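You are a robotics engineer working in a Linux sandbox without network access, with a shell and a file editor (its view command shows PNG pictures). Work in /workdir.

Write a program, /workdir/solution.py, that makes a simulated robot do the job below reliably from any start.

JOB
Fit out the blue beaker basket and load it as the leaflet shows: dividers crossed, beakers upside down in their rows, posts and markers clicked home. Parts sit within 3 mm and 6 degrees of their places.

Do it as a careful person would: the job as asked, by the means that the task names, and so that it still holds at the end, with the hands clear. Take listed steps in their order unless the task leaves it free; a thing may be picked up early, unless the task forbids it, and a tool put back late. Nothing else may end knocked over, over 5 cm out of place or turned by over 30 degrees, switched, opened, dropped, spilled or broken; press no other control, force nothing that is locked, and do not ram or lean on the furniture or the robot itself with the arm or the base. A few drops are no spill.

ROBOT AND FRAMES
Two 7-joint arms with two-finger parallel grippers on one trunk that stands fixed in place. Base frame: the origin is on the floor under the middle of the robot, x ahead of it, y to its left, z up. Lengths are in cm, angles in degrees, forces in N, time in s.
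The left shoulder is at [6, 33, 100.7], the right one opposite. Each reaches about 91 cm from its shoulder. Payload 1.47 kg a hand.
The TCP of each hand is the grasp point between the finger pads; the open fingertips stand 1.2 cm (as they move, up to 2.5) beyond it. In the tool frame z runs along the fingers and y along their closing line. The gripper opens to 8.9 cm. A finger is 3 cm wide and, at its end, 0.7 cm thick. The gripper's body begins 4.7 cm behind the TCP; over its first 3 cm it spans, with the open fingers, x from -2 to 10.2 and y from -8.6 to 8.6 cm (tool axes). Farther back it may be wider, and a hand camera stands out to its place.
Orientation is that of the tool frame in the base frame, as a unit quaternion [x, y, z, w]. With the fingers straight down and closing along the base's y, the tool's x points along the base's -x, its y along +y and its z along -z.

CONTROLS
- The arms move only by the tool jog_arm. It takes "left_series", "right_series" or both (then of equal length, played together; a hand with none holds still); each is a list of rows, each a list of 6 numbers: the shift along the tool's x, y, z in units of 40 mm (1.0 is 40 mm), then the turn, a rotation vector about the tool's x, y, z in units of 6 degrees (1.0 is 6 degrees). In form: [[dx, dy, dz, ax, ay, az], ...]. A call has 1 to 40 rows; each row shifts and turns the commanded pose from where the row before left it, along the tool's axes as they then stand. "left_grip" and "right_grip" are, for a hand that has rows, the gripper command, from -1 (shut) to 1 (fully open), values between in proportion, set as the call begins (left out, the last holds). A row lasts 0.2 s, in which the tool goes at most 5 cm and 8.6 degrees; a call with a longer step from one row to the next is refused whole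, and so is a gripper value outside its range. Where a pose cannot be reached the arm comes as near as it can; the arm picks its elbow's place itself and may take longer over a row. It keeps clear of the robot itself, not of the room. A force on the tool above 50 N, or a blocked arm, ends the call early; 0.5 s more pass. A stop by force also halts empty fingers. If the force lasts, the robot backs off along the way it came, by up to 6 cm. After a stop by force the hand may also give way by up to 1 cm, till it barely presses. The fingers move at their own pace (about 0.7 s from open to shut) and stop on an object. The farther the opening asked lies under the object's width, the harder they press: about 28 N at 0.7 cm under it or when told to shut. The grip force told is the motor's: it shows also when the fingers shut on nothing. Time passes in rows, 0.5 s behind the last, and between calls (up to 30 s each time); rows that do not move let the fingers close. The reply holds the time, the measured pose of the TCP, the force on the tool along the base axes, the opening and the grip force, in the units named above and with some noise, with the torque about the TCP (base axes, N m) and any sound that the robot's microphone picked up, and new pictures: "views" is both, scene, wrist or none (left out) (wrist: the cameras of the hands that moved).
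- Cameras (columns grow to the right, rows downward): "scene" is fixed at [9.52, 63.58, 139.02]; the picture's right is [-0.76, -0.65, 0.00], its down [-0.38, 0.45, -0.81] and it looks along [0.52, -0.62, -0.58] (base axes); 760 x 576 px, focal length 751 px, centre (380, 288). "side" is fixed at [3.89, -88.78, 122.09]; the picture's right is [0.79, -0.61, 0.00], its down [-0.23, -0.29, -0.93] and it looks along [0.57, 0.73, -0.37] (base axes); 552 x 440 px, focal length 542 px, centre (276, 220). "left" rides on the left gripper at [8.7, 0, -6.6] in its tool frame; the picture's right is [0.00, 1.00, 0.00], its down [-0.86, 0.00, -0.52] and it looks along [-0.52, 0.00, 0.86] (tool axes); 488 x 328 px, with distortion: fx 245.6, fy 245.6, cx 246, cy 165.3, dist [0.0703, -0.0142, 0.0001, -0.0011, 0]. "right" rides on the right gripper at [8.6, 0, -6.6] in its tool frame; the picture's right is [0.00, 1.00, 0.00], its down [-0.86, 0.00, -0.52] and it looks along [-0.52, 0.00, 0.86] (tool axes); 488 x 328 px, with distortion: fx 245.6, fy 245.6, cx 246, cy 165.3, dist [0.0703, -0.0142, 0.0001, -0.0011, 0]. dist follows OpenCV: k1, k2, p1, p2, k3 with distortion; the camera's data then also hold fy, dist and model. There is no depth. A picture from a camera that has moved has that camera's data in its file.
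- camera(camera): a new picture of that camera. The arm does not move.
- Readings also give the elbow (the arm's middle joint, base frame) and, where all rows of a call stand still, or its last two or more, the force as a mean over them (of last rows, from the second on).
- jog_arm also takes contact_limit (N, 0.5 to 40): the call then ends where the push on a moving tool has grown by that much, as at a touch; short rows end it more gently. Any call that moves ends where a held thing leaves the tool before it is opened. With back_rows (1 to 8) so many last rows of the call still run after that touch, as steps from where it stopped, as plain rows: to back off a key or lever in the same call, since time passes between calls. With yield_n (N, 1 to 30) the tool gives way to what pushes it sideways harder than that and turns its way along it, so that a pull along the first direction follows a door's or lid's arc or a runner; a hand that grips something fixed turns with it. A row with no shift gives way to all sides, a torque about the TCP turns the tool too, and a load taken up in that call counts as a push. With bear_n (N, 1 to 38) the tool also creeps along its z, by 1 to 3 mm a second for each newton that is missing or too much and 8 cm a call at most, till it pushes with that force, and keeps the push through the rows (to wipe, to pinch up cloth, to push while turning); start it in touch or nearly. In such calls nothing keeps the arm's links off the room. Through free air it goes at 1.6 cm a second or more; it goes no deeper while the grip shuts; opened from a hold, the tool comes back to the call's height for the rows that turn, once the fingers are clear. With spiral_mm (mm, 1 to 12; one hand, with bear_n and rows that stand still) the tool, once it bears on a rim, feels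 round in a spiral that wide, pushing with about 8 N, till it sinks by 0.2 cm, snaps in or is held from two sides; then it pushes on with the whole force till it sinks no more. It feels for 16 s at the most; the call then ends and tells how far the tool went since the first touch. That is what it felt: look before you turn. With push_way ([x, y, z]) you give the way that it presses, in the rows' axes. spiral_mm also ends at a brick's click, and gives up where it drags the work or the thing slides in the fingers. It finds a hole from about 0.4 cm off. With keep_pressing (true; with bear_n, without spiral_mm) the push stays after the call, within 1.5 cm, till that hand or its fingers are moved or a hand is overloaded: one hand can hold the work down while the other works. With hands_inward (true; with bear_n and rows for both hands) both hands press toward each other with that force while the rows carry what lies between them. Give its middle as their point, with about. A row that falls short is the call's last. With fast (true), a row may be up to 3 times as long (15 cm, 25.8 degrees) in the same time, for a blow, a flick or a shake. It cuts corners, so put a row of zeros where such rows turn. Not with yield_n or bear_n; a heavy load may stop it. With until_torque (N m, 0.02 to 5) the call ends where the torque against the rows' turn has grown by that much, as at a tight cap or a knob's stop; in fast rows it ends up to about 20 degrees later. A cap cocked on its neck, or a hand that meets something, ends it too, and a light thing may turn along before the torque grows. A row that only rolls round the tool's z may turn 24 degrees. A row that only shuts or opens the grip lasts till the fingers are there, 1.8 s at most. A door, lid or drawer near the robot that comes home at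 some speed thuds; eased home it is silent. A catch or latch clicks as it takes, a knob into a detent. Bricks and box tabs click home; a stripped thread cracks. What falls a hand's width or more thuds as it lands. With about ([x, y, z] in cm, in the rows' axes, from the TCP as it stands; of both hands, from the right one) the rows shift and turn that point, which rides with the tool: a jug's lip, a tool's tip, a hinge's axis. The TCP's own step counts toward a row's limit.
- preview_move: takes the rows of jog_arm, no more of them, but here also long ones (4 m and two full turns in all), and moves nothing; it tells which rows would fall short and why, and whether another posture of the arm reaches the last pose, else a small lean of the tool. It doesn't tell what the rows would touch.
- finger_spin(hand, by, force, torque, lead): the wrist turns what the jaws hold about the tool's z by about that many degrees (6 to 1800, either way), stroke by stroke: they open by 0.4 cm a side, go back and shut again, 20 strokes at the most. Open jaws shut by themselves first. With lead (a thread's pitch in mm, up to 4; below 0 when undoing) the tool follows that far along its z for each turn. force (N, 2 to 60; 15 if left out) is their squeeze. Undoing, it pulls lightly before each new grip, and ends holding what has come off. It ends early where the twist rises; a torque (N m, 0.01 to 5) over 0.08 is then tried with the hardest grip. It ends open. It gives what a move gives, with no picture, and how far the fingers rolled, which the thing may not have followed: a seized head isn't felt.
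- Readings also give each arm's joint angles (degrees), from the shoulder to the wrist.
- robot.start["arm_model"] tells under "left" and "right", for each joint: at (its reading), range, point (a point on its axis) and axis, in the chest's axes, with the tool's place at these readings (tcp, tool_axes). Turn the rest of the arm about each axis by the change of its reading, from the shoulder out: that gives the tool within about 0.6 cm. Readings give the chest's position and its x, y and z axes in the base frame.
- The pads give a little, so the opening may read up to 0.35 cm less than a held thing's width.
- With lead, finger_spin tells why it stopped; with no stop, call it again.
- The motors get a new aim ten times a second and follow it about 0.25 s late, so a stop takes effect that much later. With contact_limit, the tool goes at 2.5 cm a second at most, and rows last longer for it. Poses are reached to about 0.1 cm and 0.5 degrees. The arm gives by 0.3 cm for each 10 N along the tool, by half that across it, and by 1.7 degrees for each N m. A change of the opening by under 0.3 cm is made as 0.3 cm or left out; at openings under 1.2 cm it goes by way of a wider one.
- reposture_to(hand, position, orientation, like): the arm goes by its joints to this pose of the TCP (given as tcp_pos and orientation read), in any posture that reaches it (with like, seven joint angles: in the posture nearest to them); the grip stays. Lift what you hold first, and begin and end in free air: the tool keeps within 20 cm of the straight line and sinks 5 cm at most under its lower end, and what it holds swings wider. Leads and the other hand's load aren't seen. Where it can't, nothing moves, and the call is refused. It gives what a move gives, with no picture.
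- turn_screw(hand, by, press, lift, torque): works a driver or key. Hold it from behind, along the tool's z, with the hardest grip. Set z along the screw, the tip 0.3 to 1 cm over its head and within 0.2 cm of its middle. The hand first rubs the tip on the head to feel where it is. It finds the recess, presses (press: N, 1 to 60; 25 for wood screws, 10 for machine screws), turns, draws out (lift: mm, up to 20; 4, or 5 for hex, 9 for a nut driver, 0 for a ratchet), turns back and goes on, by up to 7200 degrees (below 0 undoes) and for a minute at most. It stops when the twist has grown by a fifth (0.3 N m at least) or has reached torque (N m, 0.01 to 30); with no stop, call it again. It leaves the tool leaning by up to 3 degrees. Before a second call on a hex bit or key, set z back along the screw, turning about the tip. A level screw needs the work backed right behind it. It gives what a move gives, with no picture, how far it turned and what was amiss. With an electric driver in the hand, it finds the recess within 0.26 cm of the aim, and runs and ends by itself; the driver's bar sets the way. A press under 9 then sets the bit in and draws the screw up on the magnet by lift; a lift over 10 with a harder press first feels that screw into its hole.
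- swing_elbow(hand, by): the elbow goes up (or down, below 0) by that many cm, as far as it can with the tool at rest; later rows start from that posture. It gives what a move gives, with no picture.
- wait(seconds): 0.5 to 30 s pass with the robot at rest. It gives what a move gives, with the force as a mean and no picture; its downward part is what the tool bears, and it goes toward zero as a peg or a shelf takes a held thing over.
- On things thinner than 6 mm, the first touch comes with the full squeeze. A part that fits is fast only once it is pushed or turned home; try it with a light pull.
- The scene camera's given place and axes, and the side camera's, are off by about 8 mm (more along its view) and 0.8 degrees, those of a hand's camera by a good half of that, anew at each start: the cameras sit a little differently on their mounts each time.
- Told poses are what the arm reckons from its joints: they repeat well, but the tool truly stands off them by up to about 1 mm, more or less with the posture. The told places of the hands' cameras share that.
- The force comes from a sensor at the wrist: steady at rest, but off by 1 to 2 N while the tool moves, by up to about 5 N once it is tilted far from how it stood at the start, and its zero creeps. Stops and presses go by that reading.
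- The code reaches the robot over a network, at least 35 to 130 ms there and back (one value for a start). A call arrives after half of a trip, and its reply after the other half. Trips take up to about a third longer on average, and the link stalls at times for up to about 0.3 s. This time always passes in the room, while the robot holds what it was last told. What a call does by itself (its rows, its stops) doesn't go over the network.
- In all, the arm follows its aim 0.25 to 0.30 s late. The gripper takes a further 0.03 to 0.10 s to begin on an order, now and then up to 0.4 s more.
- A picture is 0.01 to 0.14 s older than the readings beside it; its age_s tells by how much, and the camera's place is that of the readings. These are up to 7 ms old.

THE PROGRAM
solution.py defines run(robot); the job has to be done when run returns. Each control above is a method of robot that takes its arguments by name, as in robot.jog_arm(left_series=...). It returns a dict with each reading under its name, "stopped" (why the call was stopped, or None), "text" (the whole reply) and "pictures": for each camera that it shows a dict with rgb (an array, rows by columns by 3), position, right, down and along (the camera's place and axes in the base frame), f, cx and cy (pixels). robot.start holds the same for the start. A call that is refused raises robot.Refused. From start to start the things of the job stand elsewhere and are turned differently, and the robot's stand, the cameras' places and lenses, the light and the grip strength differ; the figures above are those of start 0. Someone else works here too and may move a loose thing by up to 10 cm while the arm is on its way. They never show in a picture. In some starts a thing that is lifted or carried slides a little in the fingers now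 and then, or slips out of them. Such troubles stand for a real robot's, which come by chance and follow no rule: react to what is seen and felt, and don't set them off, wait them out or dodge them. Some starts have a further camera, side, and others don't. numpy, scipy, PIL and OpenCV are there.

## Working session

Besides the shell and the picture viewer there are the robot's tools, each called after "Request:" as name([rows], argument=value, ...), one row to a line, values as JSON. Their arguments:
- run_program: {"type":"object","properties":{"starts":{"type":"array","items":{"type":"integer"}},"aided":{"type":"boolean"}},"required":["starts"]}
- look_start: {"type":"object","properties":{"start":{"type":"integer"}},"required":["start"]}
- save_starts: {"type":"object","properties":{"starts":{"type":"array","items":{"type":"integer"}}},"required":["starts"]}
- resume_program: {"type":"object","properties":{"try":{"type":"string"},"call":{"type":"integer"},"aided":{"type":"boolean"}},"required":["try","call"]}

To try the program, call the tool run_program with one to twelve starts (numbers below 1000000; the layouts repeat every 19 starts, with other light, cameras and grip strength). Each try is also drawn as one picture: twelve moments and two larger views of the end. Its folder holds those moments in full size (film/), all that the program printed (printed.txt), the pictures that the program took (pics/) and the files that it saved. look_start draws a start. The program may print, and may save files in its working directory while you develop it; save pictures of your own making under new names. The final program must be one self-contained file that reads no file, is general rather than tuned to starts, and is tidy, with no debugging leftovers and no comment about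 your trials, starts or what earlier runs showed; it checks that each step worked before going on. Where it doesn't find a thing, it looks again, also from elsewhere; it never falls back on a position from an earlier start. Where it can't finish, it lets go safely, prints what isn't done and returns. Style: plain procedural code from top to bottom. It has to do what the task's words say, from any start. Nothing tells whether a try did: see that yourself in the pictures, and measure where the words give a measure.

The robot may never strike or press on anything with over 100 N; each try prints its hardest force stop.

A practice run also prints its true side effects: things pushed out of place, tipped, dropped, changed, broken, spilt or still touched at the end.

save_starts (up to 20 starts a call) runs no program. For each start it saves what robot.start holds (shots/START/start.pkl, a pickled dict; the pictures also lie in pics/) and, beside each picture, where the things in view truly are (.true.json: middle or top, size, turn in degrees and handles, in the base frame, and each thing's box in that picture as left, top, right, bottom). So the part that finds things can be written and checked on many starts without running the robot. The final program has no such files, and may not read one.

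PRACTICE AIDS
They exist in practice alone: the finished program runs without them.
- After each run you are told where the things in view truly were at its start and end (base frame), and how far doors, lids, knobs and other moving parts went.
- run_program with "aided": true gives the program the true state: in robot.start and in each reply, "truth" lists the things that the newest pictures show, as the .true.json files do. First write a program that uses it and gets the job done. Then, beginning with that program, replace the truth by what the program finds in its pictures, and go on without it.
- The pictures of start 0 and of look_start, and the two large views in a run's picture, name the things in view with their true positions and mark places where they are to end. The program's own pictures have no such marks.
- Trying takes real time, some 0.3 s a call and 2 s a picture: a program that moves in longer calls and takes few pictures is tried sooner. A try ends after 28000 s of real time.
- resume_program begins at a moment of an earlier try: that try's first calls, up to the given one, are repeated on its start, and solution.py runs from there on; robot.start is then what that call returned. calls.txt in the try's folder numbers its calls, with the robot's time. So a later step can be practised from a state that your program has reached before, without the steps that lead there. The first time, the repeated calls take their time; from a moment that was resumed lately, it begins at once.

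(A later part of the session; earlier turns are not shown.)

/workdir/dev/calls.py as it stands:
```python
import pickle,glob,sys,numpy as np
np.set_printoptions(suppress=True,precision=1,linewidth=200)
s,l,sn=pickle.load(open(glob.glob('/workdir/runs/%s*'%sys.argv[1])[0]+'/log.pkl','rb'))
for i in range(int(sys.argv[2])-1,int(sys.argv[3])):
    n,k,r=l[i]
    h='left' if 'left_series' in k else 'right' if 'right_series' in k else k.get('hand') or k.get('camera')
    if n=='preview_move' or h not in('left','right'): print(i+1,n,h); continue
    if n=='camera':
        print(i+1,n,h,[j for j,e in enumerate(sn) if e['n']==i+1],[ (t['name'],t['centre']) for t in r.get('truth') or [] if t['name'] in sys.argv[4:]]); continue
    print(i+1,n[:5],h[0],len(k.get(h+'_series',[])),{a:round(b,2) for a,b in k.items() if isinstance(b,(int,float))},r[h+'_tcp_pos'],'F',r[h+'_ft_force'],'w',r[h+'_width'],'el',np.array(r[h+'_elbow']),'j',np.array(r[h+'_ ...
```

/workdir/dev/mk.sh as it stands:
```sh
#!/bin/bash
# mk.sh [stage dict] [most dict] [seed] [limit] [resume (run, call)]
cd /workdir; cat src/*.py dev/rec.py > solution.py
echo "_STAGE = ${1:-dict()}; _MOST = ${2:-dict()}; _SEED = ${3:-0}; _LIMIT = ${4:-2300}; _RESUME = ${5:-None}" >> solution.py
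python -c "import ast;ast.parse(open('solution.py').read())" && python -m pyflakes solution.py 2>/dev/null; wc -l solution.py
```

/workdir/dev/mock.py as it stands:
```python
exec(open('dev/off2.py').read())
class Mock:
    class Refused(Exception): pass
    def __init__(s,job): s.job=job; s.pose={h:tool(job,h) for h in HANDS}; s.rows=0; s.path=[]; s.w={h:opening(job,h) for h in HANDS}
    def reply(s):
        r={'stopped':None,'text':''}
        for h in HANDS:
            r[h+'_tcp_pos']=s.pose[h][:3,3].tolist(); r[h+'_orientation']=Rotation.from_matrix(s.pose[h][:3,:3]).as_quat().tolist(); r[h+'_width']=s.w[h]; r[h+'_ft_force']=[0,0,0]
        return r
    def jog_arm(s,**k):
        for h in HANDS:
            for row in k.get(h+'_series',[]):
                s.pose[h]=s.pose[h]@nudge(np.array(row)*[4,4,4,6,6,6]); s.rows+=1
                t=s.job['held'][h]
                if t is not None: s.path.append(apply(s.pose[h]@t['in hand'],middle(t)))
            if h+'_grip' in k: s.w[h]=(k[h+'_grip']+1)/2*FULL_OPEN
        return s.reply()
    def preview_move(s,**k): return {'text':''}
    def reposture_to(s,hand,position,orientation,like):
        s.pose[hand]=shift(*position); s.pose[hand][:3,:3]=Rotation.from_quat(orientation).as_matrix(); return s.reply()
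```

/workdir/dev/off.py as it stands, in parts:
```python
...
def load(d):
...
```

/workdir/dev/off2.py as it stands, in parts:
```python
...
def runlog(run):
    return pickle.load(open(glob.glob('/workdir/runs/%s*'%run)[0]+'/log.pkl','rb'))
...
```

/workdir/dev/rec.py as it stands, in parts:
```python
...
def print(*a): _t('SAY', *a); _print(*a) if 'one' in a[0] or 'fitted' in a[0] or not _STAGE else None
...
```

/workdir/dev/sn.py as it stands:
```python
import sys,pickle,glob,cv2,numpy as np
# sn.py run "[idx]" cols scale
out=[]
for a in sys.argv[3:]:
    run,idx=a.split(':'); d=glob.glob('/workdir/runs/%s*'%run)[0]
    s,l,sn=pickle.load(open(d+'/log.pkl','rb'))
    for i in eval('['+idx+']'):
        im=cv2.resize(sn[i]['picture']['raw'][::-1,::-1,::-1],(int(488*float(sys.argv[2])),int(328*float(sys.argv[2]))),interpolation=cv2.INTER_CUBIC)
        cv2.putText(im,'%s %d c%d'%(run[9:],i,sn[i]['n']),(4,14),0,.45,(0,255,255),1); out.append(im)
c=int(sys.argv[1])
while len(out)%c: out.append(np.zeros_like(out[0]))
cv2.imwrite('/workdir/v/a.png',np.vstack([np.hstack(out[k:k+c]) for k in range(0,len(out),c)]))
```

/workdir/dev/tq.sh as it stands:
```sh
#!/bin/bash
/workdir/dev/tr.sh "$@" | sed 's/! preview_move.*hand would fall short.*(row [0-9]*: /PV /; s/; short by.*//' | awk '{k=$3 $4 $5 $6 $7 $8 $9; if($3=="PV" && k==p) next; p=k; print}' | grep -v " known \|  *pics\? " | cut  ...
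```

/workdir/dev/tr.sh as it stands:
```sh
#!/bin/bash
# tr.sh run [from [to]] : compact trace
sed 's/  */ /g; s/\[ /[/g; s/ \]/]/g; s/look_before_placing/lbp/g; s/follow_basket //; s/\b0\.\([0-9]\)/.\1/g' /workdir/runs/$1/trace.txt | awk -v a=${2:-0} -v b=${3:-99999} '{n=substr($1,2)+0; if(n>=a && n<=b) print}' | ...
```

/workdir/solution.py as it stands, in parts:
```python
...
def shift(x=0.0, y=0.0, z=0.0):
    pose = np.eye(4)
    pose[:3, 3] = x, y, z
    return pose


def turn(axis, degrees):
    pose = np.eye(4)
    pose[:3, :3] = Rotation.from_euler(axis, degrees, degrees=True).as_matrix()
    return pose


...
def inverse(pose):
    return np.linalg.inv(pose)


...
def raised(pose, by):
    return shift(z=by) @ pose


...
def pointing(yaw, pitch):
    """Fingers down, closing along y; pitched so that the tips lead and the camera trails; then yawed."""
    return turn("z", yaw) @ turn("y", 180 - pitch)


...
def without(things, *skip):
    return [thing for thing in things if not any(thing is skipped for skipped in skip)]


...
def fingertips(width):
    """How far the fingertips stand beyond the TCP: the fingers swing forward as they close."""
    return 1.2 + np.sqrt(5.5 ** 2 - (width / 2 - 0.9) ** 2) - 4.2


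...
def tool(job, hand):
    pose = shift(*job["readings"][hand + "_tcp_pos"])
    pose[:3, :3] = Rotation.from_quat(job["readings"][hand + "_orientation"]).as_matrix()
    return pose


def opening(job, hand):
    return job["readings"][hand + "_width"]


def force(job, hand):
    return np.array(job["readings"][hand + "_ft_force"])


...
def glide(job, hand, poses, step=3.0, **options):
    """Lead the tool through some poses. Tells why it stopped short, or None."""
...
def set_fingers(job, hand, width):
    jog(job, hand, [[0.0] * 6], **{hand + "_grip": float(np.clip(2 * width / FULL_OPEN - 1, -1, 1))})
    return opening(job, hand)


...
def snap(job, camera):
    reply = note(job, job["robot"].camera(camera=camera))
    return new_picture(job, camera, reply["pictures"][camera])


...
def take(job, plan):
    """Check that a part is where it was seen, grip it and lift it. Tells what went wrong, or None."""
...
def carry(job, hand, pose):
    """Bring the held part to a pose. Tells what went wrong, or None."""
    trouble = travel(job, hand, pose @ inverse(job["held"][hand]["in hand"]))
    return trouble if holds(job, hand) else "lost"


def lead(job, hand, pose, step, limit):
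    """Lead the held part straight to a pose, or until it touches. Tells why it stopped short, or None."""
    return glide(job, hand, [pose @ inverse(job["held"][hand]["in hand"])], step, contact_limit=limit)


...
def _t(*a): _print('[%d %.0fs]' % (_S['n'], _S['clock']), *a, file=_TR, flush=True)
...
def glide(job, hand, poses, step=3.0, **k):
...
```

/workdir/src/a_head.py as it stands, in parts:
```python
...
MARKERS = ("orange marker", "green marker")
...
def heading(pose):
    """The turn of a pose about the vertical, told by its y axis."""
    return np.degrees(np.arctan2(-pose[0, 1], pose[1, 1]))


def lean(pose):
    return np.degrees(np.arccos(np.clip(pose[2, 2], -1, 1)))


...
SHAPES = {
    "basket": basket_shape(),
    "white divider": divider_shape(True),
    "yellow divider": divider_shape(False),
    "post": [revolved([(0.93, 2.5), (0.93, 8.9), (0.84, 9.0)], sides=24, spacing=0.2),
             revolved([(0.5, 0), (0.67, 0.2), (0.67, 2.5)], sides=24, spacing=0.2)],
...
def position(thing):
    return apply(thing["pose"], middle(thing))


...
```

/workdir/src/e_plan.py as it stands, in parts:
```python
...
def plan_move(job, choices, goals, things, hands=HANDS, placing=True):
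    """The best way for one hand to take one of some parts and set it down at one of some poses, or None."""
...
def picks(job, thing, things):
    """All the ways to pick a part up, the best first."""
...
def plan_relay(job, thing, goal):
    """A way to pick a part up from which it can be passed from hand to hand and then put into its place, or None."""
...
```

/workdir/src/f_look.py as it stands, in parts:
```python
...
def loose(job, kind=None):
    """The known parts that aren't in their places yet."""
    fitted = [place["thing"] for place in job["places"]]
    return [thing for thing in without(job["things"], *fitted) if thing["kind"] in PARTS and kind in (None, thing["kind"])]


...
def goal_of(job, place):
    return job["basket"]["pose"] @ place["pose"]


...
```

```bash
cd /workdir && cat dev/off2.py dev/dry.py; dev/tq.sh 020_start109 100 300 | head -50; python dev/sn.py 3 1 020_start109:26,27,28,30,31,32
```

```text
exec(open('dev/off.py').read())
def runlog(run):
    return pickle.load(open(glob.glob('/workdir/runs/%s*'%run)[0]+'/log.pkl','rb'))
def restore(L,i):
    """job and picture as at snap i"""
    s,l,sn=L; e=sn[i]
    job={'readings':dict(s),'held':{h:None for h in HANDS},'balance':e['balance'],'mount':e['mount'],'heard':'','places':places(),'failed':{h:[] for h in HANDS},'stances':{},'last seen':{},'chance':np.random.default_rng(0)}
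    for n,k,r in l[:e['n']]: job['readings'].update(r)
    job['shoulder']={h:np.array(s["chest position"]) + s["arm_model"][h]["point"][1] for h in HANDS}
    job['aim']={h:tool(job,h) for h in HANDS}
    job['things']=[]
    for kind,pose,held,placed,*views in e['things']:
        t=new_thing(kind,pose); job['things'].append(t)
        if views and views[0] is not None: t['fallen']=True
        if kind=='basket': job['basket']=t; job['level']=pose[2,3]; job['centre']=pose[:3,3]
        if kind=='table': job['table']=t
        if placed: min([p for p in job['places'] if p['kind']==kind],key=lambda p:np.linalg.norm(goal_of(job,p)[:3,3]-pose[:3,3]))['thing']=t
        if held:
            h=min(HANDS,key=lambda h:np.linalg.norm(tool(job,h)[:3,3]-pose[:3,3])); job['held'][h]=t; t['in hand']=inverse(tool(job,h))@pose
    return job,picture_at(L,i,job)
def picture_at(L,i,job):
    e=L[2][i]; p=dict(e['picture']); p['raw']=p['raw'].astype(np.float32)
    p['own']=[new_thing('fingers',p['tool'],finger_shape(round(e['width'][p['camera']],1)))] if 'tool' in p else []
    develop(job,p); p['truth']=e['truth']; return p
def at_call(L,n): return next(i for i,e in enumerate(L[2]) if e['n']>=n)
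def stats(t,truth):
    k={'post':'stacking post'}.get(t['kind'],t['kind']); m=apply(t['pose'],(0,0,HEIGHT[t['kind']]/2))
    c=[x for x in truth if x['name']==k]
    if not c: return ''
    x=min(c,key=lambda x:np.linalg.norm(m-x['centre'])); return 'err %s lean %.0f/%s'%(m-x['centre'],lean(t['pose']),x['tilt'])
# planner-only dry run of whole jobs
exec(open('dev/u16.py').read().split("if __name__")[0])
exec(open('dev/mock.py').read().split('\n',1)[1])
class M2(Mock):
    def __init__(s,job):
        Mock.__init__(s,job); s.roll={h:present_roll(job,h) for h in HANDS}
    def reply(s):
        r=Mock.reply(s)
        for h in HANDS:
            q=arm_strain(s.job,h,[s.pose[h]])[3][0]; s.roll[h]=q+360*round((s.roll[h]-q)/360)
            r[h+'_joint angles']=[0,0,0,0,0,0,s.roll[h]-180 if h=='left' else 180-s.roll[h]]
        return r
    def jog_arm(s,**k):
        for h in HANDS:
            if h+'_series' in k:
                for row in k[h+'_series']:
                    Mock.jog_arm(s,**{h+'_series':[row]}); s.reply()
                    t=s.job['held'][h]; pts=load_points(s.job,h)
                    if s.check and np.abs(row).max()>.3:
                        c=clearances([s.pose[h]],pts,obstacles(s.job,h))[0]
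                        if c<0.1: s.low.append((h,round(c,2),s.pose[h][:3,3].round(1).tolist()))
            if h+'_grip' in k:
                s.w[h]=(k[h+'_grip']+1)/2*FULL_OPEN
                if k[h+'_grip']==-1: s.w[h]=s.width
        return s.reply()
    def reposture_to(s,hand,position,orientation,like):
        s.roll[hand]=like[6]+180 if hand=='left' else 180-like[6]; return Mock.reposture_to(s,hand,position,orientation,like)
M2.check=True
def snap(*a): return None
def showing(*a): return []
def measure_in_hand(*a): pass
def look_before_placing(job,hand,both):
    if both: stand_by(job,other(hand),job['held'][hand]['kind'])
    return True
def _seat(job,hand,goal,attempt):
    job['robot'].check=False; lead(job,hand,goal,1,4); job['robot'].check=True; return True
seat_beaker=seat_divider=click_home=_seat
def finish(job,hand,thing,place):
    thing.pop('fallen',None); thing['pose'],place['thing']=goal_of(job,place),thing
_take=take
def take(job,plan):
    job['robot'].width=plan['grip']['width']; job['desc']=plan['thing']['kind']+' '+desc(plan); return _take(job,plan)
def set_down(job,hand,pose):
    t=job['held'][hand]; tr=carry(job,hand,raised(pose,3.0))
    if tr: return tr
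    lead(job,hand,pose,1,3); let_go(job,hand); t['pose']=pose; t.pop('fallen',None); job['desc']+=' ASIDE %s'%pose[:3,3].round(1)
def dry(run,dx=0,dy=0,verbose=False,extra=None):
    job,_=state(run,'white divider'); job['shoulder']={h:job['shoulder'][h]+(dx,dy,0) for h in HANDS}
    job['aim']={h:tool(job,h) for h in HANDS}
    if extra: extra(job)
    job['robot']=M2(job); job['robot'].low=[]; out=[]
    for place in job['places']:
        if not loose(job,place['kind']): out.append('(no %s)'%place['kind']); continue
        while place['thing'] is None and place['tries']<4:
            place['tries']+=1; job['desc']=''; t0=time.time(); r0=job['robot'].rows
            thing,tr=work_on(job,place)
            cost=float(job['desc'].split('cost ')[1].split('(')[0]) if job['desc'] else 0
            if verbose or tr or job['robot'].low or cost>4 or 'ASIDE' in job['desc']:
                out.append('%s | %s %s | rows %d %.0fs %s'%(place['kind'],job['desc'],tr or '',job['robot'].rows-r0,time.time()-t0,job['robot'].low[:2] or ''))
            job['robot'].low=[]
            if tr:
                for h in HANDS:
                    t=job['held'][h]
                    if t is not None:
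                        job['held'][h]=None; t['pose']=t['came from']; set_fingers(job,h,3); job['robot'].check=False; glide(job,h,[raised(job['aim'][h],6)]); job['robot'].check=True
    print(run,dx,dy,'rows',job['robot'].rows); [print('    ',o) for o in out]; sys.stdout.flush()
if __name__=='__main__':
    for a in sys.argv[1:]:
        a=a.split(','); dry(a[0],*[float(x) for x in a[1:]])
[101 206s] fit take white divider q .88 [-.02 -.03 0. 0. 0. -.05] T [-.06 -.03 0.] tilt 0/0
[103 211s] grip r .27 24.6
[110 220s] fit basket q .83 [-.01 -0. 0. 0. 0. -.06] T [-.09 .01 -.04] tilt 0/0
[112 220s] fit measure_in_hand white divider q .92 [.03 -.02 .07 -.17 -.23 -.1] T [-.01 0. .02] tilt 0/0
[113 222s] glide lead r 4 err [.06 -0. -.25] F [-.3 0. .1] w .27
[114 223s] glide lead r 4 err [.05 -.03 -.18] F [-.1 -.2 0.] w .27
[115 224s] glide lead r 4 err [.07 -.14 -.22] F [-.2 -1.9 .7] w .27
[116 226s] glide lead r 4 err [.04 -.05 -.16] F [0. .4 .1] w .27
[117 228s] glide lead r 7 err [.07 -.02 -.22] F [-.1 .4 .3] w .27
[118 230s] glide lead r 5 STOP err [.09 -.03 .59] F [-.1 0. 1.1] w .27
[118 230s] SEAT True off [.09 .07 .09] F [-.1 0. 1.1] []
[120 233s] done put None
[120 233s] WORK white divider 1
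[120 233s] TAKE white divider right tilt 0->0 yaw -79->-90 w .3 cost 1.3(.0) from [40.1 -36.8 77.3] to [53.1 0. 74.5]
[129 241s] fit take white divider q .88 [.04 0. 0. 0. 0. -.12] T [.03 .12 -.03] tilt 0/0
[131 246s] grip r .27 25.0
[136 252s] ! jog_arm {'stopped': 'the held thing left the tool'}
[136 252s] glide follow r STOP err [-7.27 -20.51 -.16] F [.2 .6 .1] w .0
[136 252s] travel carry right ng left the tool; the commanded pose is now the measured one [53.06 .06 84.88]
[136 252s] TROUBLE put lost
[136 252s] SAY white divider: lost
[138 254s] FORGET recover white divider [45.8 -20.5 84.2]
[155 283s] fit basket q .85 [.1 .17 0. 0. 0. .12] T [.01 -.02 -.04] tilt 0/0
[155 283s] fit basket q .85 [-0. -0. 0. 0. 0. -0.] T [.01 -.02 -.04] tilt 0/0
[169 311s] upright white divider 1
[169 311s] .61 [45.2 -26.4 76.3] [.78 .21 .58] T [-.06 -0. .14] tilt 56/54
[169 311s] .61 [45.2 -26.4 76.3] [.78 .21 .58] T [-.06 -0. .15] tilt 56/54
[169 311s] .60 [45.2 -26.4 76.3] [-.79 -.21 -.58] T [-.06 0. .14] tilt 56/126
[180 344s] .59 [45.2 -26.4 76.3] [-.8 -.21 -.57] T [-.07 -.02 .07] tilt 56/124
[180 344s] .59 [45.2 -26.4 76.3] [-.8 -.21 -.57] T [-.07 -.02 .07] tilt 56/124
[180 344s] .59 [45.2 -26.4 76.3] [-.8 -.21 -.57] T [-.07 -.02 .07] tilt 56/124
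[180 344s] openings -.28 [-.8 -.21 -.57]
[180 344s] openings 12.06 [.8 .21 .57]
[180 344s] settled [45.23 -26.42 76.27] [.8 .21 .57] T [-.07 -.02 .07] tilt 56/56
[180 344s] WORK white divider 2
[180 344s] SAY white divider: out of reach
[180 344s] FORGET recover white divider [45.2 -26.4 76.3]
[195 379s] fit basket q .83 [.01 .04 0. 0. 0. .13] T [.02 .02 -.04] tilt 0/0
[195 379s] fit basket q .83 [0. 0. 0. 0. 0. 0.] T [.02 .02 -.04] tilt 0/0
[207 408s] upright white divider 1
[207 408s] .61 [45.2 -26.4 76.3] [.79 .21 .58] T [-.08 -.03 .05] tilt 56/55
[207 408s] .61 [45.2 -26.4 76.3] [.79 .21 .58] T [-.08 -.03 .05] tilt 56/55
[207 408s] .61 [45.2 -26.4 76.3] [.79 .21 .58] T [-.08 -.03 .05] tilt 56/55
[218 440s] .63 [45.2 -26.4 76.3] [.79 .21 .57] T [-.08 -.03 .08] tilt 56/55
[218 440s] .63 [45.2 -26.4 76.3] [.79 .21 .57] T [-.08 -.03 .08] tilt 56/55
[218 440s] .63 [45.2 -26.4 76.3] [.79 .21 .57] T [-.08 -.03 .08] tilt 56/55
[218 440s] openings 12.03 [.79 .21 .57]
[218 440s] openings -.71 [-.79 -.21 -.57]
[218 440s] settled [45.22 -26.43 76.28] [.79 .21 .57] T [-.08 -.03 .08] tilt 56/55
[218 440s] WORK white divider 5
```

View /workdir/v/a.png

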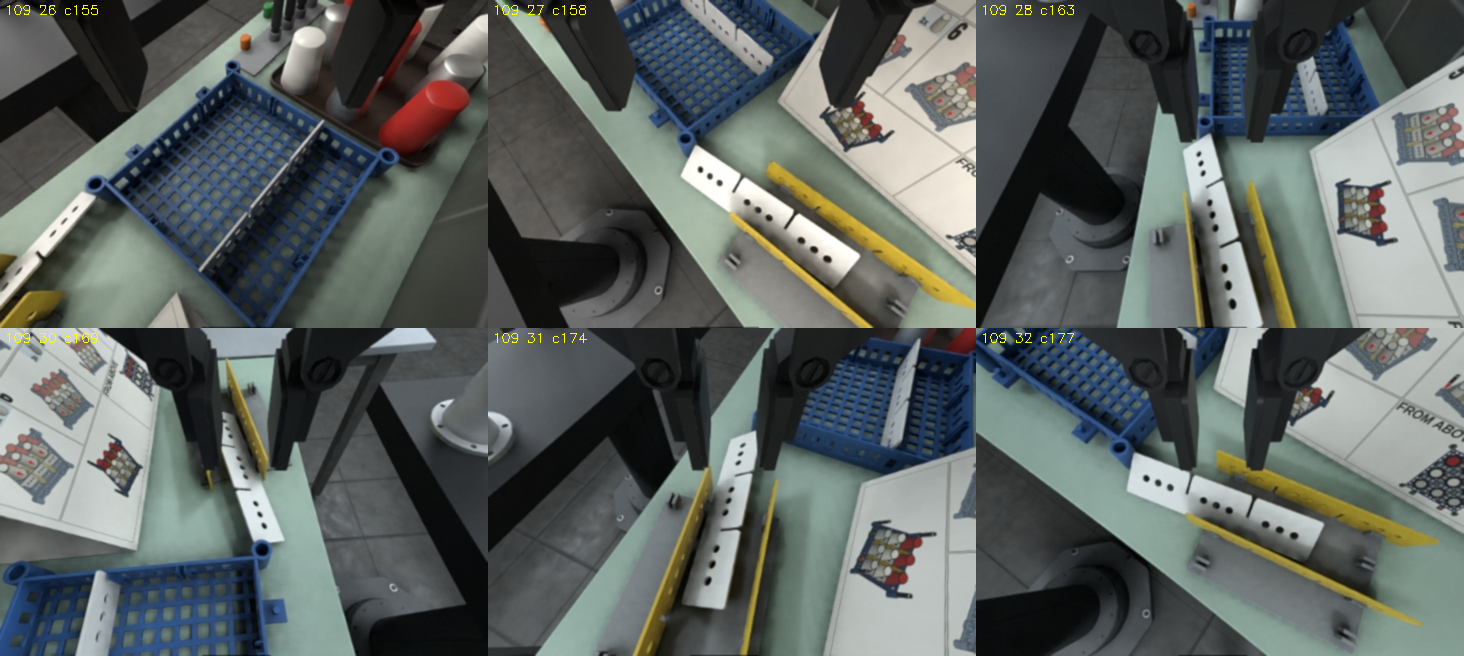

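```bash
cd /workdir && cat dev/off.py; cat > dev/w1.py <<'E'
exec(open('dev/off2.py').read())
def jobat(run,n):
    s,J=pickle.load(open(glob.glob('/workdir/runs/%s*'%run)[0]+'/jobs.pkl','rb'))
    job=pickle.loads(J[n]); L=runlog(run)
    for t in job['things']: t['shape']=SHAPES[t['kind']]
    job['readings']=dict(s); job['stances']={}
    for a,k,r in L[1][:n]: job['readings'].update(r)
    return job
def desc(r):
    if not r: return r
    g=r['grip']['pose']; s=r['start']@g
    return '%s tilt %d yaw %d w %.1f cost %.1f(%.1f) at %s tool %s'%(r['hand'],180-lean(s),heading(s),r['grip']['width'],r['cost'],r['grip']['cost'],g[:3,3].round(1),s[:3,3].round(1))
if __name__=='__main__':
    job=jobat(sys.argv[1],int(sys.argv[2]))
    for t in loose(job):
        if 'fallen' in t:
            print(t['kind'],position(t),t['pose'][:3,:3].round(2))
            t0=time.time(); P=picks(job,t,job['things']); print(len(P),time.time()-t0)
            for p in P[:12]: print('  ',desc(p))
            place=next(p for p in job['places'] if p['kind']==t['kind'] and p['thing'] is None)
            print('direct',desc(plan_move(job,[t],[goal_of(job,place)],job['things'])))
            t0=time.time(); print('relay',desc(plan_relay(job,t,goal_of(job,place))),time.time()-t0)
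E
python dev/w1.py 020_start109 180; python dev/w1.py 020_start105 320
```

```text
import sys,glob,pickle,time,os
os.chdir('/workdir')
for f in sorted(x[:-3] for x in os.listdir('src') if x.endswith('.py')): exec(compile(open(f'src/{f}.py').read(),f'src/{f}.py','exec'))
np.set_printoptions(suppress=True,linewidth=200,precision=2)
RUNS=sorted(glob.glob('runs/00[56]_*'))
def load(d):
    s,l=pickle.load(open(d+'/log.pkl','rb'))
    job={'readings':dict(s),'things':[],'held':{h:None for h in HANDS},'balance':{},'heard':'','start':s}
    job['mount']={h:inverse(tool(job,h))@told_pose(s['pictures'][h]) for h in HANDS}
    job['shoulder']={h:np.array(s["chest position"]) + s["arm_model"][h]["point"][1] for h in HANDS}
    job['first']=[new_picture(job,c,p) for c,p in s['pictures'].items()]
    pics=[]
    for n,k,r in l:
        job['readings'].update(r)
        for c,p in (r.get('pictures') or {}).items():
            pics.append(new_picture(job,c,p)); pics[-1]['truth']=r.get('truth')
    return job,pics,s['truth']
def true_things(truth):
    out=[]
    for t in truth:
        k={'beaker basket':'basket','stacking post':'post'}.get(t['name'],t['name'])
        p=shift(t['centre'][0],t['centre'][1],t['foot_top_z'][0])@turn('z',t['yaw']+(90 if k=='basket' else 0))
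        if k=='basket': p=p@shift(.35)
        out.append(new_thing(k,p))
    return out
def px(picture,X):
    flat=flatten(apply(inverse(picture['pose']),X)); k1,k2,p1,p2,k3=picture['dist']; x,y=flat.T; r=x*x+y*y; g=1+r*(k1+r*(k2+r*k3))
    return np.c_[x*g+2*p1*x*y+p2*(r+2*x*x),y*g+p1*(r+2*y*y)+2*p2*x*y]*picture['focal']+picture['centre']
def overlay(picture,things,allthings=None,S=2,meas=True):
    im=cv2.resize(np.clip(picture['rgb'],0,255).astype(np.uint8),None,fx=S,fy=S,interpolation=cv2.INTER_CUBIC)
    for t in things:
        if t['kind']=='wall': continue
        if t['kind']=='fingers':
            P=outline(t,{**picture,'own':[]},[])[0]; g=np.ones(len(P)); off=0*g
        else: P,N,off,g=measure(t,picture,allthings or things,2)
        for (u,v),o,q in zip((px(picture,P)+.5)*S-.5,off,g):
            cv2.circle(im,(int(round(u)),int(round(v))),0 if S<3 else 1,(0,255,0) if q>.25 and abs(o)<1 else (255,255,0) if q>.25 else (255,0,255),-1)
    return im
def show(ims,cols,name='v/a.png',rot=True):
    ims=[np.ascontiguousarray(i[::-1,::-1,::-1] if rot else i[:,:,::-1]) for i in ims]
    while len(ims)%cols: ims.append(np.zeros_like(ims[0]))
    cv2.imwrite(name,np.vstack([np.hstack(ims[k:k+cols]) for k in range(0,len(ims),cols)]))
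white divider [ 45.23 -26.42  76.27] [[ 0.22  0.56  0.8 ]
 [-0.97  0.09  0.21]
 [ 0.05 -0.82  0.57]]
0 0.5538842678070068
direct None
relay None 0.01972055435180664
yellow divider [52.28 -7.43 74.59] [[ 1.    0.    0.02]
 [-0.02 -0.17  0.98]
 [ 0.01 -0.98 -0.17]]
8 0.3842751979827881
   left tilt 9 yaw -1 w 5.4 cost 3.8(1.3) at [-7.  -1.7  2.7] tool [45.3 -7.  76.3]
   right tilt 9 yaw -1 w 5.4 cost 3.8(1.3) at [-7.  -1.7  2.7] tool [45.3 -7.  76.3]
   left tilt 9 yaw 178 w 5.4 cost 3.8(1.3) at [7.  1.7 2.7] tool [45.3 -7.  76.3]
   right tilt 9 yaw 178 w 5.4 cost 3.8(1.3) at [7.  1.7 2.7] tool [45.3 -7.  76.3]
   left tilt 9 yaw -1 w 5.4 cost 4.3(1.3) at [-10.   -1.7   2.7] tool [42.3 -6.9 76.3]
   right tilt 9 yaw -1 w 5.4 cost 4.3(1.3) at [-10.   -1.7   2.7] tool [42.3 -6.9 76.3]
   left tilt 9 yaw 178 w 5.4 cost 4.3(1.3) at [10.   1.7  2.7] tool [42.3 -6.9 76.3]
   right tilt 9 yaw 178 w 5.4 cost 4.3(1.3) at [10.   1.7  2.7] tool [42.3 -6.9 76.3]
direct None
relay right tilt 9 yaw -1 w 5.4 cost 3.9(1.3) at [-7.  -1.7  2.7] tool [45.3 -7.  76.3] 0.7511489391326904
```

```bash
cd /workdir && python dev/calls.py 020_start105 324 331 "yellow divider"; dev/tq.sh 020_start105 329 520 | grep -v "^\S* \S* \.[0-9]\|fit basket\|openings" | head -40; python dev/sn.py 3 1 020_start105:55,56,57,58,59,60
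```

```text
324 jog_a r 2 {} [45.25, -5.73, 82.7] F [0.3, -0.1, -0.2] w 6.73 el [ 25.3 -35.3 123.3] j [ -21   35   65  116  -45   63 -110]  
325 preview_move right
326 camera right [59] [('yellow divider', [62.4, 6.1, 77.2]), ('yellow divider', [52.2, -7.4, 74.5])]
327 jog_a r 18 {'contact_limit': 4} [45.34, -6.83, 76.51] F [0.6, -0.1, 0.8] w 6.73 el [ 27.7 -35.7 120.9] j [ -19   41   59  119  -53   56 -106] stopped in row 18 (right hand) 
328 jog_a r 1 {'right_grip': -1.0} [45.45, -6.8, 76.72] F [0.0, 0.2, 5.7] w 0.0 el [ 27.6 -35.6 121. ] j [ -19   41   59  119  -53   56 -106]  
329 jog_a r 1 {'right_grip': 0.51} [45.49, -6.84, 76.73] F [0.0, 0.3, -0.2] w 6.63 el [ 27.6 -35.6 121. ] j [ -19   41   59  119  -53   56 -106]  
330 jog_a r 4 {} [45.31, -6.21, 80.91] F [0.4, 0.1, 0.1] w 6.63 el [ 25.8 -35.8 122.8] j [ -21   36   64  118  -47   60 -109]  
331 preview_move right
[330 617s] FORGET recover yellow divider [52.3 -7.5 74.6]
[361 672s] upright yellow divider 1
[377 718s] settled [52.58 -6.53 74.21] [-.1 .99 -.02] T [-.02 -.03 .11] tilt 90/91
[377 718s] WORK yellow divider 4
[377 718s] SAY yellow divider: out of reach
[377 718s] FORGET recover yellow divider [52.6 -6.5 74.2]
[406 782s] upright yellow divider 1
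[422 830s] settled [52.55 -6.52 74.23] [-.1 .99 -.04] T [-.05 -.02 .13] tilt 90/93
[422 830s] WORK yellow divider 7
[422 830s] TAKE yellow divider right tilt 2->2 yaw 6->6 w 5.4 cost 5.3(1.3) from [52.6 -6.5 74.2] to relay
[428 844s] fit take yellow divider q .90 [.04 -.04 -.03 .63 .16 0.] T [-.01 -.06 .1] tilt 90/92
[429 849s] glide take r 4 STOP err [-.03 -.09 .31] F [-.3 -.6 1.8] w 6.63
[430 850s] grip r .0 21.9
[430 850s] TROUBLE take lost
[430 850s] SAY yellow divider: lost
[432 853s] FORGET recover yellow divider [52.6 -6.6 74.2]
[463 908s] upright yellow divider 1
[480 957s] settled [52.63 -6.62 74.21] [-.07 1. -.03] T [.03 -.02 .11] tilt 90/92
[480 957s] WORK yellow divider 8
[480 957s] SAY yellow divider: out of reach
[480 957s] FORGET recover yellow divider [52.6 -6.6 74.2]
[509 1020s] upright yellow divider 1
```

View /workdir/v/a.png

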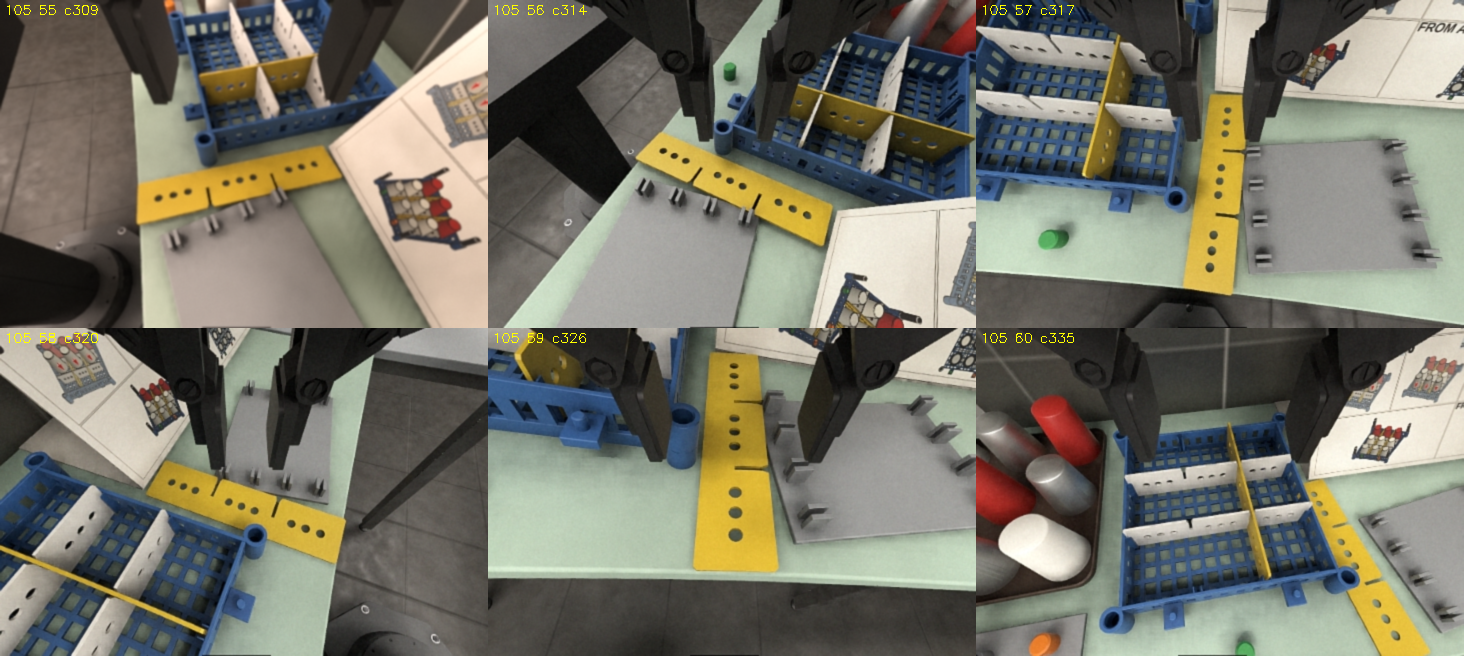

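```bash
cd /workdir && for r in 010_start35 011_start35 015_start74 019_start102 020_start106 020_start107; do echo == $r; awk '/SAY .*divider: lost/{f=1} f&&/settled|upright .*divider|TAKE|PASS/{print; n++} n>3{exit}' runs/$r/trace.txt | sed 's/  */ /g' | cut -c1-150; done; grep -n "WORK" runs/020_start104/trace.txt | head -5; python - <<'E'
import sys
exec(open('/workdir/dev/w1.py').read().split("if __name__")[0])
for r in ('020_start104','020_start106','020_start107','020_start108'):
    s,J=pickle.load(open('/workdir/runs/%s/jobs.pkl'%r,'rb'))
    job=jobat(r,min(J)); print(r,min(J),[(t['kind'],t['pose'][:3,3].round(1).tolist(),round(heading(t['pose']))) for t in job['things'] if t['kind'] in ('table','basket','rack','leaflet','holder')+MARKERS])
E
```

```text
== 010_start35
[247 389s] upright yellow divider 1
[258 415s] TAKE yellow divider left tilt 4->4 yaw 116->116 w 5.4 cost 3.0(1.3) from [ 35.9 -39.6 74.8] to relay
[268 442s] PASS False (np.float64(0.0), array([ 9.97, -1.58, 2.7 ]), array([-0. , 0. , 3.75]))
[292 480s] TAKE yellow divider right tilt 0->0 yaw 73->-179 w 0.3 cost 0.6(0.0) from [ 48.8 -47.1 77.3] to [52.2 -5.8 74.5]
== 011_start35
[89 157s] upright white divider 1
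[105 201s] TAKE white divider left tilt 13->13 yaw -104->-104 w 5.4 cost 2.2(0.8) from [ 55.8 -15.5 77.4] to relay
[115 228s] PASS False (np.float64(0.5), array([-3.68, -0.6 , 2.7 ]), array([ 0.35, -0. , 3.7 ]))
[179 281s] TAKE white divider right tilt 0->0 yaw -107->-90 w 0.3 cost 1.1(0.0) from [ 37.2 -43.9 77.3] to [ 48.1 -10. 74.5]
== 015_start74
[194 280s] upright yellow divider 1 [ 51. -40.8 74.7]
[215 319s] settled [43.58 15.18 75.4 ] [-0.36 0.02 0.93] 
[215 319s] TAKE yellow divider right tilt 0->0 yaw -90->0 w 0.3 cost 0.6(0.0) from [ 51. -40.8 77.4] to [62.1 -0.7 74.5]
[247 372s] TAKE red beaker left tilt 25->25 yaw 170->150 w 5.0 cost 1.3(0.0) from [76.1 15.8 79.1] to [ 70.3 -12.9 74.5]
== 019_start102
[173 294s] upright yellow divider 1 [ 51. -31.3 74.6]
[173 294s] TAKE yellow divider right tilt 5->5 yaw -88->0 w 0.3 cost 0.8(0.0) from [ 51. -31.3 77.3] to [62.1 8.8 74.5]
[204 338s] TAKE red beaker left tilt 15->15 yaw -40->-60 w 5.0 cost 0.6(0.0) from [77.5 26.3 79.2] to [70.2 -3.2 74.5]
[230 380s] TAKE red beaker left tilt 4->5 yaw -150->180 w 5.0 cost 0.5(0.0) from [68.2 34.6 79.1] to [70.2 4.8 74.5]
== 020_start106
[112 253s] upright white divider 1
[123 285s] settled [ 60.47 -32.57 76.54] [-0.87 0.21 0.44] T [-0.03 -0.07 0.14] tilt 64/64
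[158 365s] settled [48.16 40.74 75.16] [0. 0. 1.] 
[158 365s] TAKE white divider right tilt 34->34 yaw -104->-104 w 5.4 cost 4.6(1.3) from [ 60.5 -32.6 76.5] to relay
== 020_start107
[90 182s] upright white divider 1
[101 215s] settled [ 60.45 -30. 75.04] [ 0.98 0.19 -0.01] T [0.05 0.1 0.14] tilt 91/91
[101 215s] TAKE white divider left tilt 23->23 yaw -79->-79 w 5.4 cost 3.8(1.3) from [ 60.5 -30. 75. ] to relay
[113 256s] PASS False (np.float64(0.0), array([-7.46, -1.85, 2.7 ]), array([-0. , 0. , 3.75]))
29:[57 128s] WORK white divider 1
53:[94 194s] WORK white divider 1
70:[122 228s] WORK yellow divider 1
83:[149 271s] WORK yellow divider 1
96:[174 303s] WORK red beaker 1
020_start104 57 [('basket', [52.1, 10.0, 74.0], 0), ('table', [30.3, 54.0, 74.0], 0), ('leaflet', [54.9, -5.6, 74.0], 0), ('orange marker', [31.5, 41.9, 74.0], 0), ('rack', [42.2, -22.4, 74.7], -16), ('holder', [37.7, 43.3, 74.6], 0), ('green marker', [41.6, 30.5, 75.0], 5)]
020_start106 63 [('basket', [67.1, 0.0, 74.0], 0), ('table', [45.3, 44.0, 74.0], 0), ('leaflet', [70.2, -15.7, 74.0], 0), ('rack', [57.5, -37.1, 74.7], -8), ('holder', [52.7, 33.3, 74.6], 0), ('green marker', [56.3, 24.6, 74.4], 2)]
020_start107 43 [('basket', [62.1, -4.9, 74.1], 0), ('table', [40.2, 38.9, 74.1], 0), ('leaflet', [65.0, -20.7, 74.1], 0), ('orange marker', [41.5, 17.9, 74.2], 0), ('green marker', [47.9, -22.8, 74.1], 0), ('rack', [52.7, -38.8, 74.7], 22), ('holder', [48.2, 28.1, 74.7], 4)]
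020_start108 43 [('basket', [52.1, 10.0, 74.0], 0), ('table', [30.3, 54.2, 74.0], 0), ('leaflet', [54.9, -5.6, 74.0], 0), ('orange marker', [33.1, 14.5, 74.0], 0), ('green marker', [41.0, 29.1, 74.7], 0), ('rack', [44.1, -24.1, 74.7], -5), ('holder', [36.6, 43.7, 74.6], 7)]
```

```bash
cd /workdir && cat > dev/x_flat.py <<'E'

def fill_places(job):
    place = job['places'][0]; job['stances'] = {}
    plan = plan_move(job, loose(job, place['kind']), [goal_of(job, place)], job['things'], ('right',))
    _t(take(job, plan)); h = 'right'; thing = plan['thing']; L = job['level']
    tw = inverse(goal_of(job, place)) @ plan['end']
    pose = shift(31.5, 10, L) @ turn('z', 90) @ tw
    pose = min([pose, pose @ turn('z', 180)], key=lambda p: np.abs(p[:3, :3] - plan['end'][:3, :3]).sum())
    _t(carry(job, h, raised(pose, 8)))
    lead(job, h, raised(pose, 0.3), 0.5, 4)
    about = shift(31.5, 10, L)
    lead(job, h, about @ turn('y', 15) @ inverse(about) @ raised(pose, 0.2), 0.5, 4)
    job['held'][h] = None; set_fingers(job, h, 4.0); glide(job, h, [raised(job['aim'][h], 8)])
    job['things'] = without(job['things'], thing)
    yaw0 = heading(job['aim'][h])
    for margin, pitch, press in [(1.3, 0, 0), (1.3, 0, 0.2), (0.6, 0, 0), (0.6, 0, .2), (2.6, 0, 0), (1.3, 20, 0), (1.3, 20, 0.2), (1.3, 0, -0.1), (1.3, 0, .45), (1.3, 7, 0), (1.3, 0, 0)]:
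        set_fingers(job, h, 5.4 + margin)
        snap(job, h)
        T = min([t for t in _S['truth'] if t['name'] == 'white divider'], key=lambda t: t['centre'][2])
        yaw = (T['yaw'] - yaw0 + 90) % 180 - 90 + yaw0
        tips = shift(*T['centre'][:2], L) @ pointing(yaw, pitch)
        w = opening(job, h); pose = tips @ shift(z=-fingertips(w))
        glide(job, h, [raised(pose, 3)], 1.5)
        st = glide(job, h, [raised(pose, -0.6)], 0.3, contact_limit=4)
        z0, f0 = tool(job, h)[2, 3] - pose[2, 3], force(job, h)[2]
        if press: glide(job, h, [raised(job['aim'][h], -press)], 0.3)
        z1, f1 = tool(job, h)[2, 3] - pose[2, 3], force(job, h)[2]
        set_fingers(job, h, 0); w2, f2, z2 = opening(job, h), force(job, h)[2], tool(job, h)[2, 3] - pose[2, 3]
        glide(job, h, [raised(job['aim'][h], 2.0)], 0.6); w3 = opening(job, h)
        snap(job, h); T2 = min([t for t in _S['truth'] if t['name'] == 'white divider'], key=lambda t: np.linalg.norm(np.subtract(t['centre'], T['centre'])))
        _print('m %.1f p %d pr %.2f | w %.2f stop z %.2f F %.1f | z %.2f F %.1f | w %.2f z %.2f F %.1f | lifted w %.2f' % (margin, pitch, press, w, z0, f0, z1, f1, w2, z2, f2, w3), T['centre'], T['tilt'], T2['centre'], T2['tilt'])
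        if w3 > 4: glide(job, h, [raised(job['aim'][h], -2.2)], 0.3, contact_limit=3)
        set_fingers(job, h, 6.7); glide(job, h, [raised(job['aim'][h], 6)], 1.5)
    _print('level', L); _sys.exit()
E
dev/mk.sh "dict()" "dict()" 0 2300 "('020_start104',57)" && cat dev/x_flat.py >> solution.py && sed -i 's/_print(.level., L); _sys.exit()/_print("level", L); raise TimeoutError/' solution.py; head -5 runs/020_start104/calls.txt; sed -n 55,60p runs/020_start104/calls.txt
```

```text
2216 solution.py
1 2.3 s preview_move
2 4.5 s jog_arm
3 10.4 s reposture_to
4 10.4 s preview_move
5 14.4 s jog_arm
55 127.3 s jog_arm
56 128.1 s jog_arm
57 128.2 s camera
58 147.7 s jog_arm
59 147.8 s preview_move
60 151.6 s jog_arm
```

Request:
resume_program(try="020_start104", call=57, aided=true)

```text
start 104: the program ran to its end; ended at 274 s after 121 calls; force stops 3, the hardest at 50 N; side effects: none; picture: runs/021_start104/film.png
truly, at the start (base frame, cm): beaker basket middle [51.8, 10.0, 76.2], turned -90.0 degrees; yellow divider middle [48.0, -23.9, 77.3], turned -105.0 degrees; white divider middle [44.1, -22.9, 77.3], turned -105.0 degrees; yellow divider middle [40.3, -21.8, 77.3], turned -105.0 degrees; white divider middle [36.4, -20.8, 77.3], turned -105.0 degrees; red beaker middle [57.6, 39.5, 79.2], turned 90.0 degrees; red beaker middle [48.4, 48.0, 79.2], turned 90.0 degrees; red beaker middle [66.8, 31.0, 79.2], turned 90.0 degrees; white beaker middle [48.4, 31.0, 78.7], turned 90.0 degrees; white beaker middle [66.8, 48.0, 78.7], turned 90.0 degrees; white beaker middle [57.6, 48.0, 78.7], turned 90.0 degrees; steel beaker middle [66.8, 39.5, 78.2], turned 90.0 degrees; steel beaker middle [57.6, 31.0, 78.2], turned 90.0 degrees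; steel beaker middle [48.4, 39.5, 78.2], turned 90.0 degrees; stacking post middle [37.7, 49.5, 79.1], turned 90.0 degrees; stacking post middle [37.7, 45.3, 79.1], turned 90.0 degrees
truly, at the end (base frame, cm): beaker basket middle [52.4, 12.0, 76.2], turned -94.0 degrees; yellow divider middle [48.2, -24.0, 77.3], turned -105.0 degrees; white divider middle [44.3, -22.9, 77.3], turned -105.0 degrees; yellow divider middle [40.4, -21.9, 77.3], turned -105.0 degrees; white divider middle [31.4, 3.0, 76.7], turned -91.0 degrees; red beaker middle [57.6, 39.5, 79.2], turned 90.0 degrees; red beaker middle [48.4, 48.0, 79.2], turned 90.0 degrees; red beaker middle [66.8, 31.0, 79.2], turned 90.0 degrees; white beaker middle [48.4, 31.0, 78.7], turned 90.0 degrees; white beaker middle [66.8, 48.0, 78.7], turned 90.0 degrees; white beaker middle [57.6, 48.0, 78.7], turned 90.0 degrees; steel beaker middle [66.8, 39.5, 78.2], turned 90.0 degrees; steel beaker middle [57.6, 31.0, 78.2], turned 90.0 degrees; steel beaker middle [48.4, 39.5, 78.2], turned 90.0 degrees; stacking post middle [37.7, 49.6, 79.1], turned 90.0 degrees; stacking post middle [37.7, 45.4, 79.1], turned 90.0 degrees
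m 1.3 p 0 pr 0.00 | w 6.67 stop z 2.87 F -0.1 | z 2.87 F -0.1 | w 0.28 z 2.79 F 0.1 | lifted w 0.28 [32.6, 3.7, 76.7] 0 [32.6, 3.7, 76.7] 0
m 1.3 p 0 pr 0.20 | w 6.67 stop z 0.03 F 0.9 | z 0.00 F 4.0 | w 0.28 z 0.58 F 14.1 | lifted w 0.28 [32.6, 3.7, 76.7] 0 [32.6, 3.3, 77.9] 0
m 0.6 p 0 pr 0.00 | w 5.95 stop z 0.06 F 0.8 | z 0.06 F 0.8 | w 0.28 z 0.44 F 10.3 | lifted w 0.28 [32.6, 3.4, 76.7] 0 [32.5, 3.2, 78.3] 0
m 0.6 p 0 pr 0.20 | w 5.95 stop z 0.04 F 2.2 | z 0.01 F 3.8 | w 0.28 z 0.42 F -0.5 | lifted w 0.28 [32.5, 3.3, 76.7] 0 [32.4, 3.3, 78.8] 0
m 2.6 p 0 pr 0.00 | w 7.97 stop z 0.04 F 0.9 | z 0.04 F 0.9 | w 0.28 z 0.98 F 0.7 | lifted w 0.28 [32.4, 3.3, 76.7] 0 [31.7, 3.3, 78.6] 1
m 1.3 p 20 pr 0.00 | w 6.67 stop z 3.70 F -0.5 | z 3.70 F -0.5 | w 0.28 z 3.70 F 0.1 | lifted w 0.28 [31.7, 3.3, 76.7] 0 [31.7, 3.3, 76.7] 0
m 1.3 p 20 pr 0.20 | w 6.67 stop z 3.69 F -0.4 | z 3.50 F -0.2 | w 0.28 z 3.50 F -0.2 | lifted w 0.28 [31.7, 3.3, 76.7] 0 [31.7, 3.3, 76.8] 0
m 1.3 p 0 pr -0.10 | w 6.67 stop z 0.02 F 1.3 | z 0.13 F 0.0 | w 0.31 z 0.60 F 6.5 | lifted w 0.28 [31.7, 3.3, 76.7] 0 [31.7, 3.2, 78.3] 0
m 1.3 p 0 pr 0.45 | w 6.67 stop z 0.05 F 1.1 | z -0.03 F 6.4 | w 0.31 z 0.60 F 1.5 | lifted w 0.28 [31.7, 3.2, 76.7] 0 [31.4, 3.2, 78.7] 0
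m 1.3 p 7 pr 0.00 | w 6.67 stop z 3.12 F 0.1 | z 3.12 F 0.1 | w 0.31 z 3.11 F 0.0 | lifted w 0.31 [31.4, 3.2, 76.7] 0 [31.4, 3.2, 76.9] 0
m 1.3 p 0 pr 0.00 | w 6.67 stop z 0.03 F 0.3 | z 0.03 F 0.3 | w 0.28 z 0.57 F 14.0 | lifted w 0.28 [31.4, 3.2, 76.7] 0 [31.4, 2.9, 78.1] 0
level 73.98814626961469
Traceback (most recent call last):
  File "solution.py", line 2208, in run
    _run(rec)
    ~~~~^^^^^
  File "solution.py", line 2046, in run
    fill_places(job)
    ~~~~~~~~~~~^^^^^
  File "solution.py", line 2250, in fill_places
    _print("level", L); raise TimeoutError
                        ^^^^^^^^^^^^^^^^^^
TimeoutError

cpu 1 real 127 pics 23
```

```bash
cd /workdir && dev/tr.sh 021_start104 | head -24
```

```text
[57 0s] TAKE white divider right tilt 0->0 yaw -105->-90 w .3 cost 1.0(.0) from [36.4 -20.8 77.4] to [56.1 10. 74.5]
[66 143s] pic 0 right take
[66 143s] fit take white divider q .88 [.01 -.03 0. 0. 0. .02] T [.03 .02 .07] tilt 0/0
[68 148s] grip r .28 24.7
[69 150s] None
[69 150s] travel carry right no clear way within reach [31.5 10.03 85.67]
[69 150s] no clear way within reach
[71 162s] ! jog_arm {'right hand out of reach, approached as far as the arm can': 'row 11 (row 11: the arm would meet the other arm; short by .4 cm and .0 degrees)'}
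[71 162s] glide lead r 4 STOP err [1.16 -6.26 .48] F [-.3 .3 -.1] w .28
[72 162s] ! jog_arm {'right hand out of reach, approached as far as the arm can': 'row 1 (row 1: the arm would meet the other arm; short by .5 cm and 1.0 degrees)'}
[72 162s] glide lead r 4 STOP err [.15 -6.28 .72] F [-.3 .3 -.3] w .28
[74 164s] ! jog_arm {'right hand out of reach, approached as far as the arm can': 'row 1 (row 1: the arm would meet the other arm; short by 1.8 cm and .0 degrees)'}
[74 164s] glide fill_places r STOP err [-.08 -.02 -7.13] F [-.4 .2 0.] w 4.0
[76 165s] pic 1 right fill_places
[77 166s] ! jog_arm {'right hand out of reach, approached as far as the arm can': 'row 1 (row 1: the arm would meet the other arm; short by .4 cm and 1.0 degrees)'}
[77 166s] glide fill_places r STOP err [-.02 .03 .41] F [-.4 .3 .1] w 6.67
[78 170s] glide fill_places r 4 err [0. .03 3.47] F [-.2 .1 -.1] w 6.67
[79 171s] grip r .28 24.7
[80 172s] ! jog_arm {'right hand out of reach, approached as far as the arm can': 'row 1 (row 1: the arm would meet the other arm; short by .5 cm and .0 degrees)'}
[80 172s] glide fill_places r STOP err [.02 .02 -2.08] F [-.1 .3 .2] w .28
[81 172s] pic 2 right fill_places
[83 174s] ! jog_arm {'right hand out of reach, approached as far as the arm can': 'row 1 (row 1: the arm would meet the other arm; short by 1.2 cm and .0 degrees)'}
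[83 174s] glide fill_places r STOP err [0. 0. -6.] F [.2 .3 .4] w 6.67
[85 175s] pic 3 right fill_places
```

```bash
cd /workdir && sed -i "s/^    tw = inverse(goal_of/    park(job, 'left'); tw = inverse(goal_of/; s/turn('y', 15)/turn('y', 24)/; s/set_fingers(job, h, 4.0); glide/set_fingers(job, h, 6.0); glide/; s/_sys.exit()/raise TimeoutError/" dev/x_flat.py && dev/mk.sh "dict()" "dict()" 0 2300 "('020_start104',57)" && cat dev/x_flat.py >> solution.py
```

```text
2216 solution.py
```

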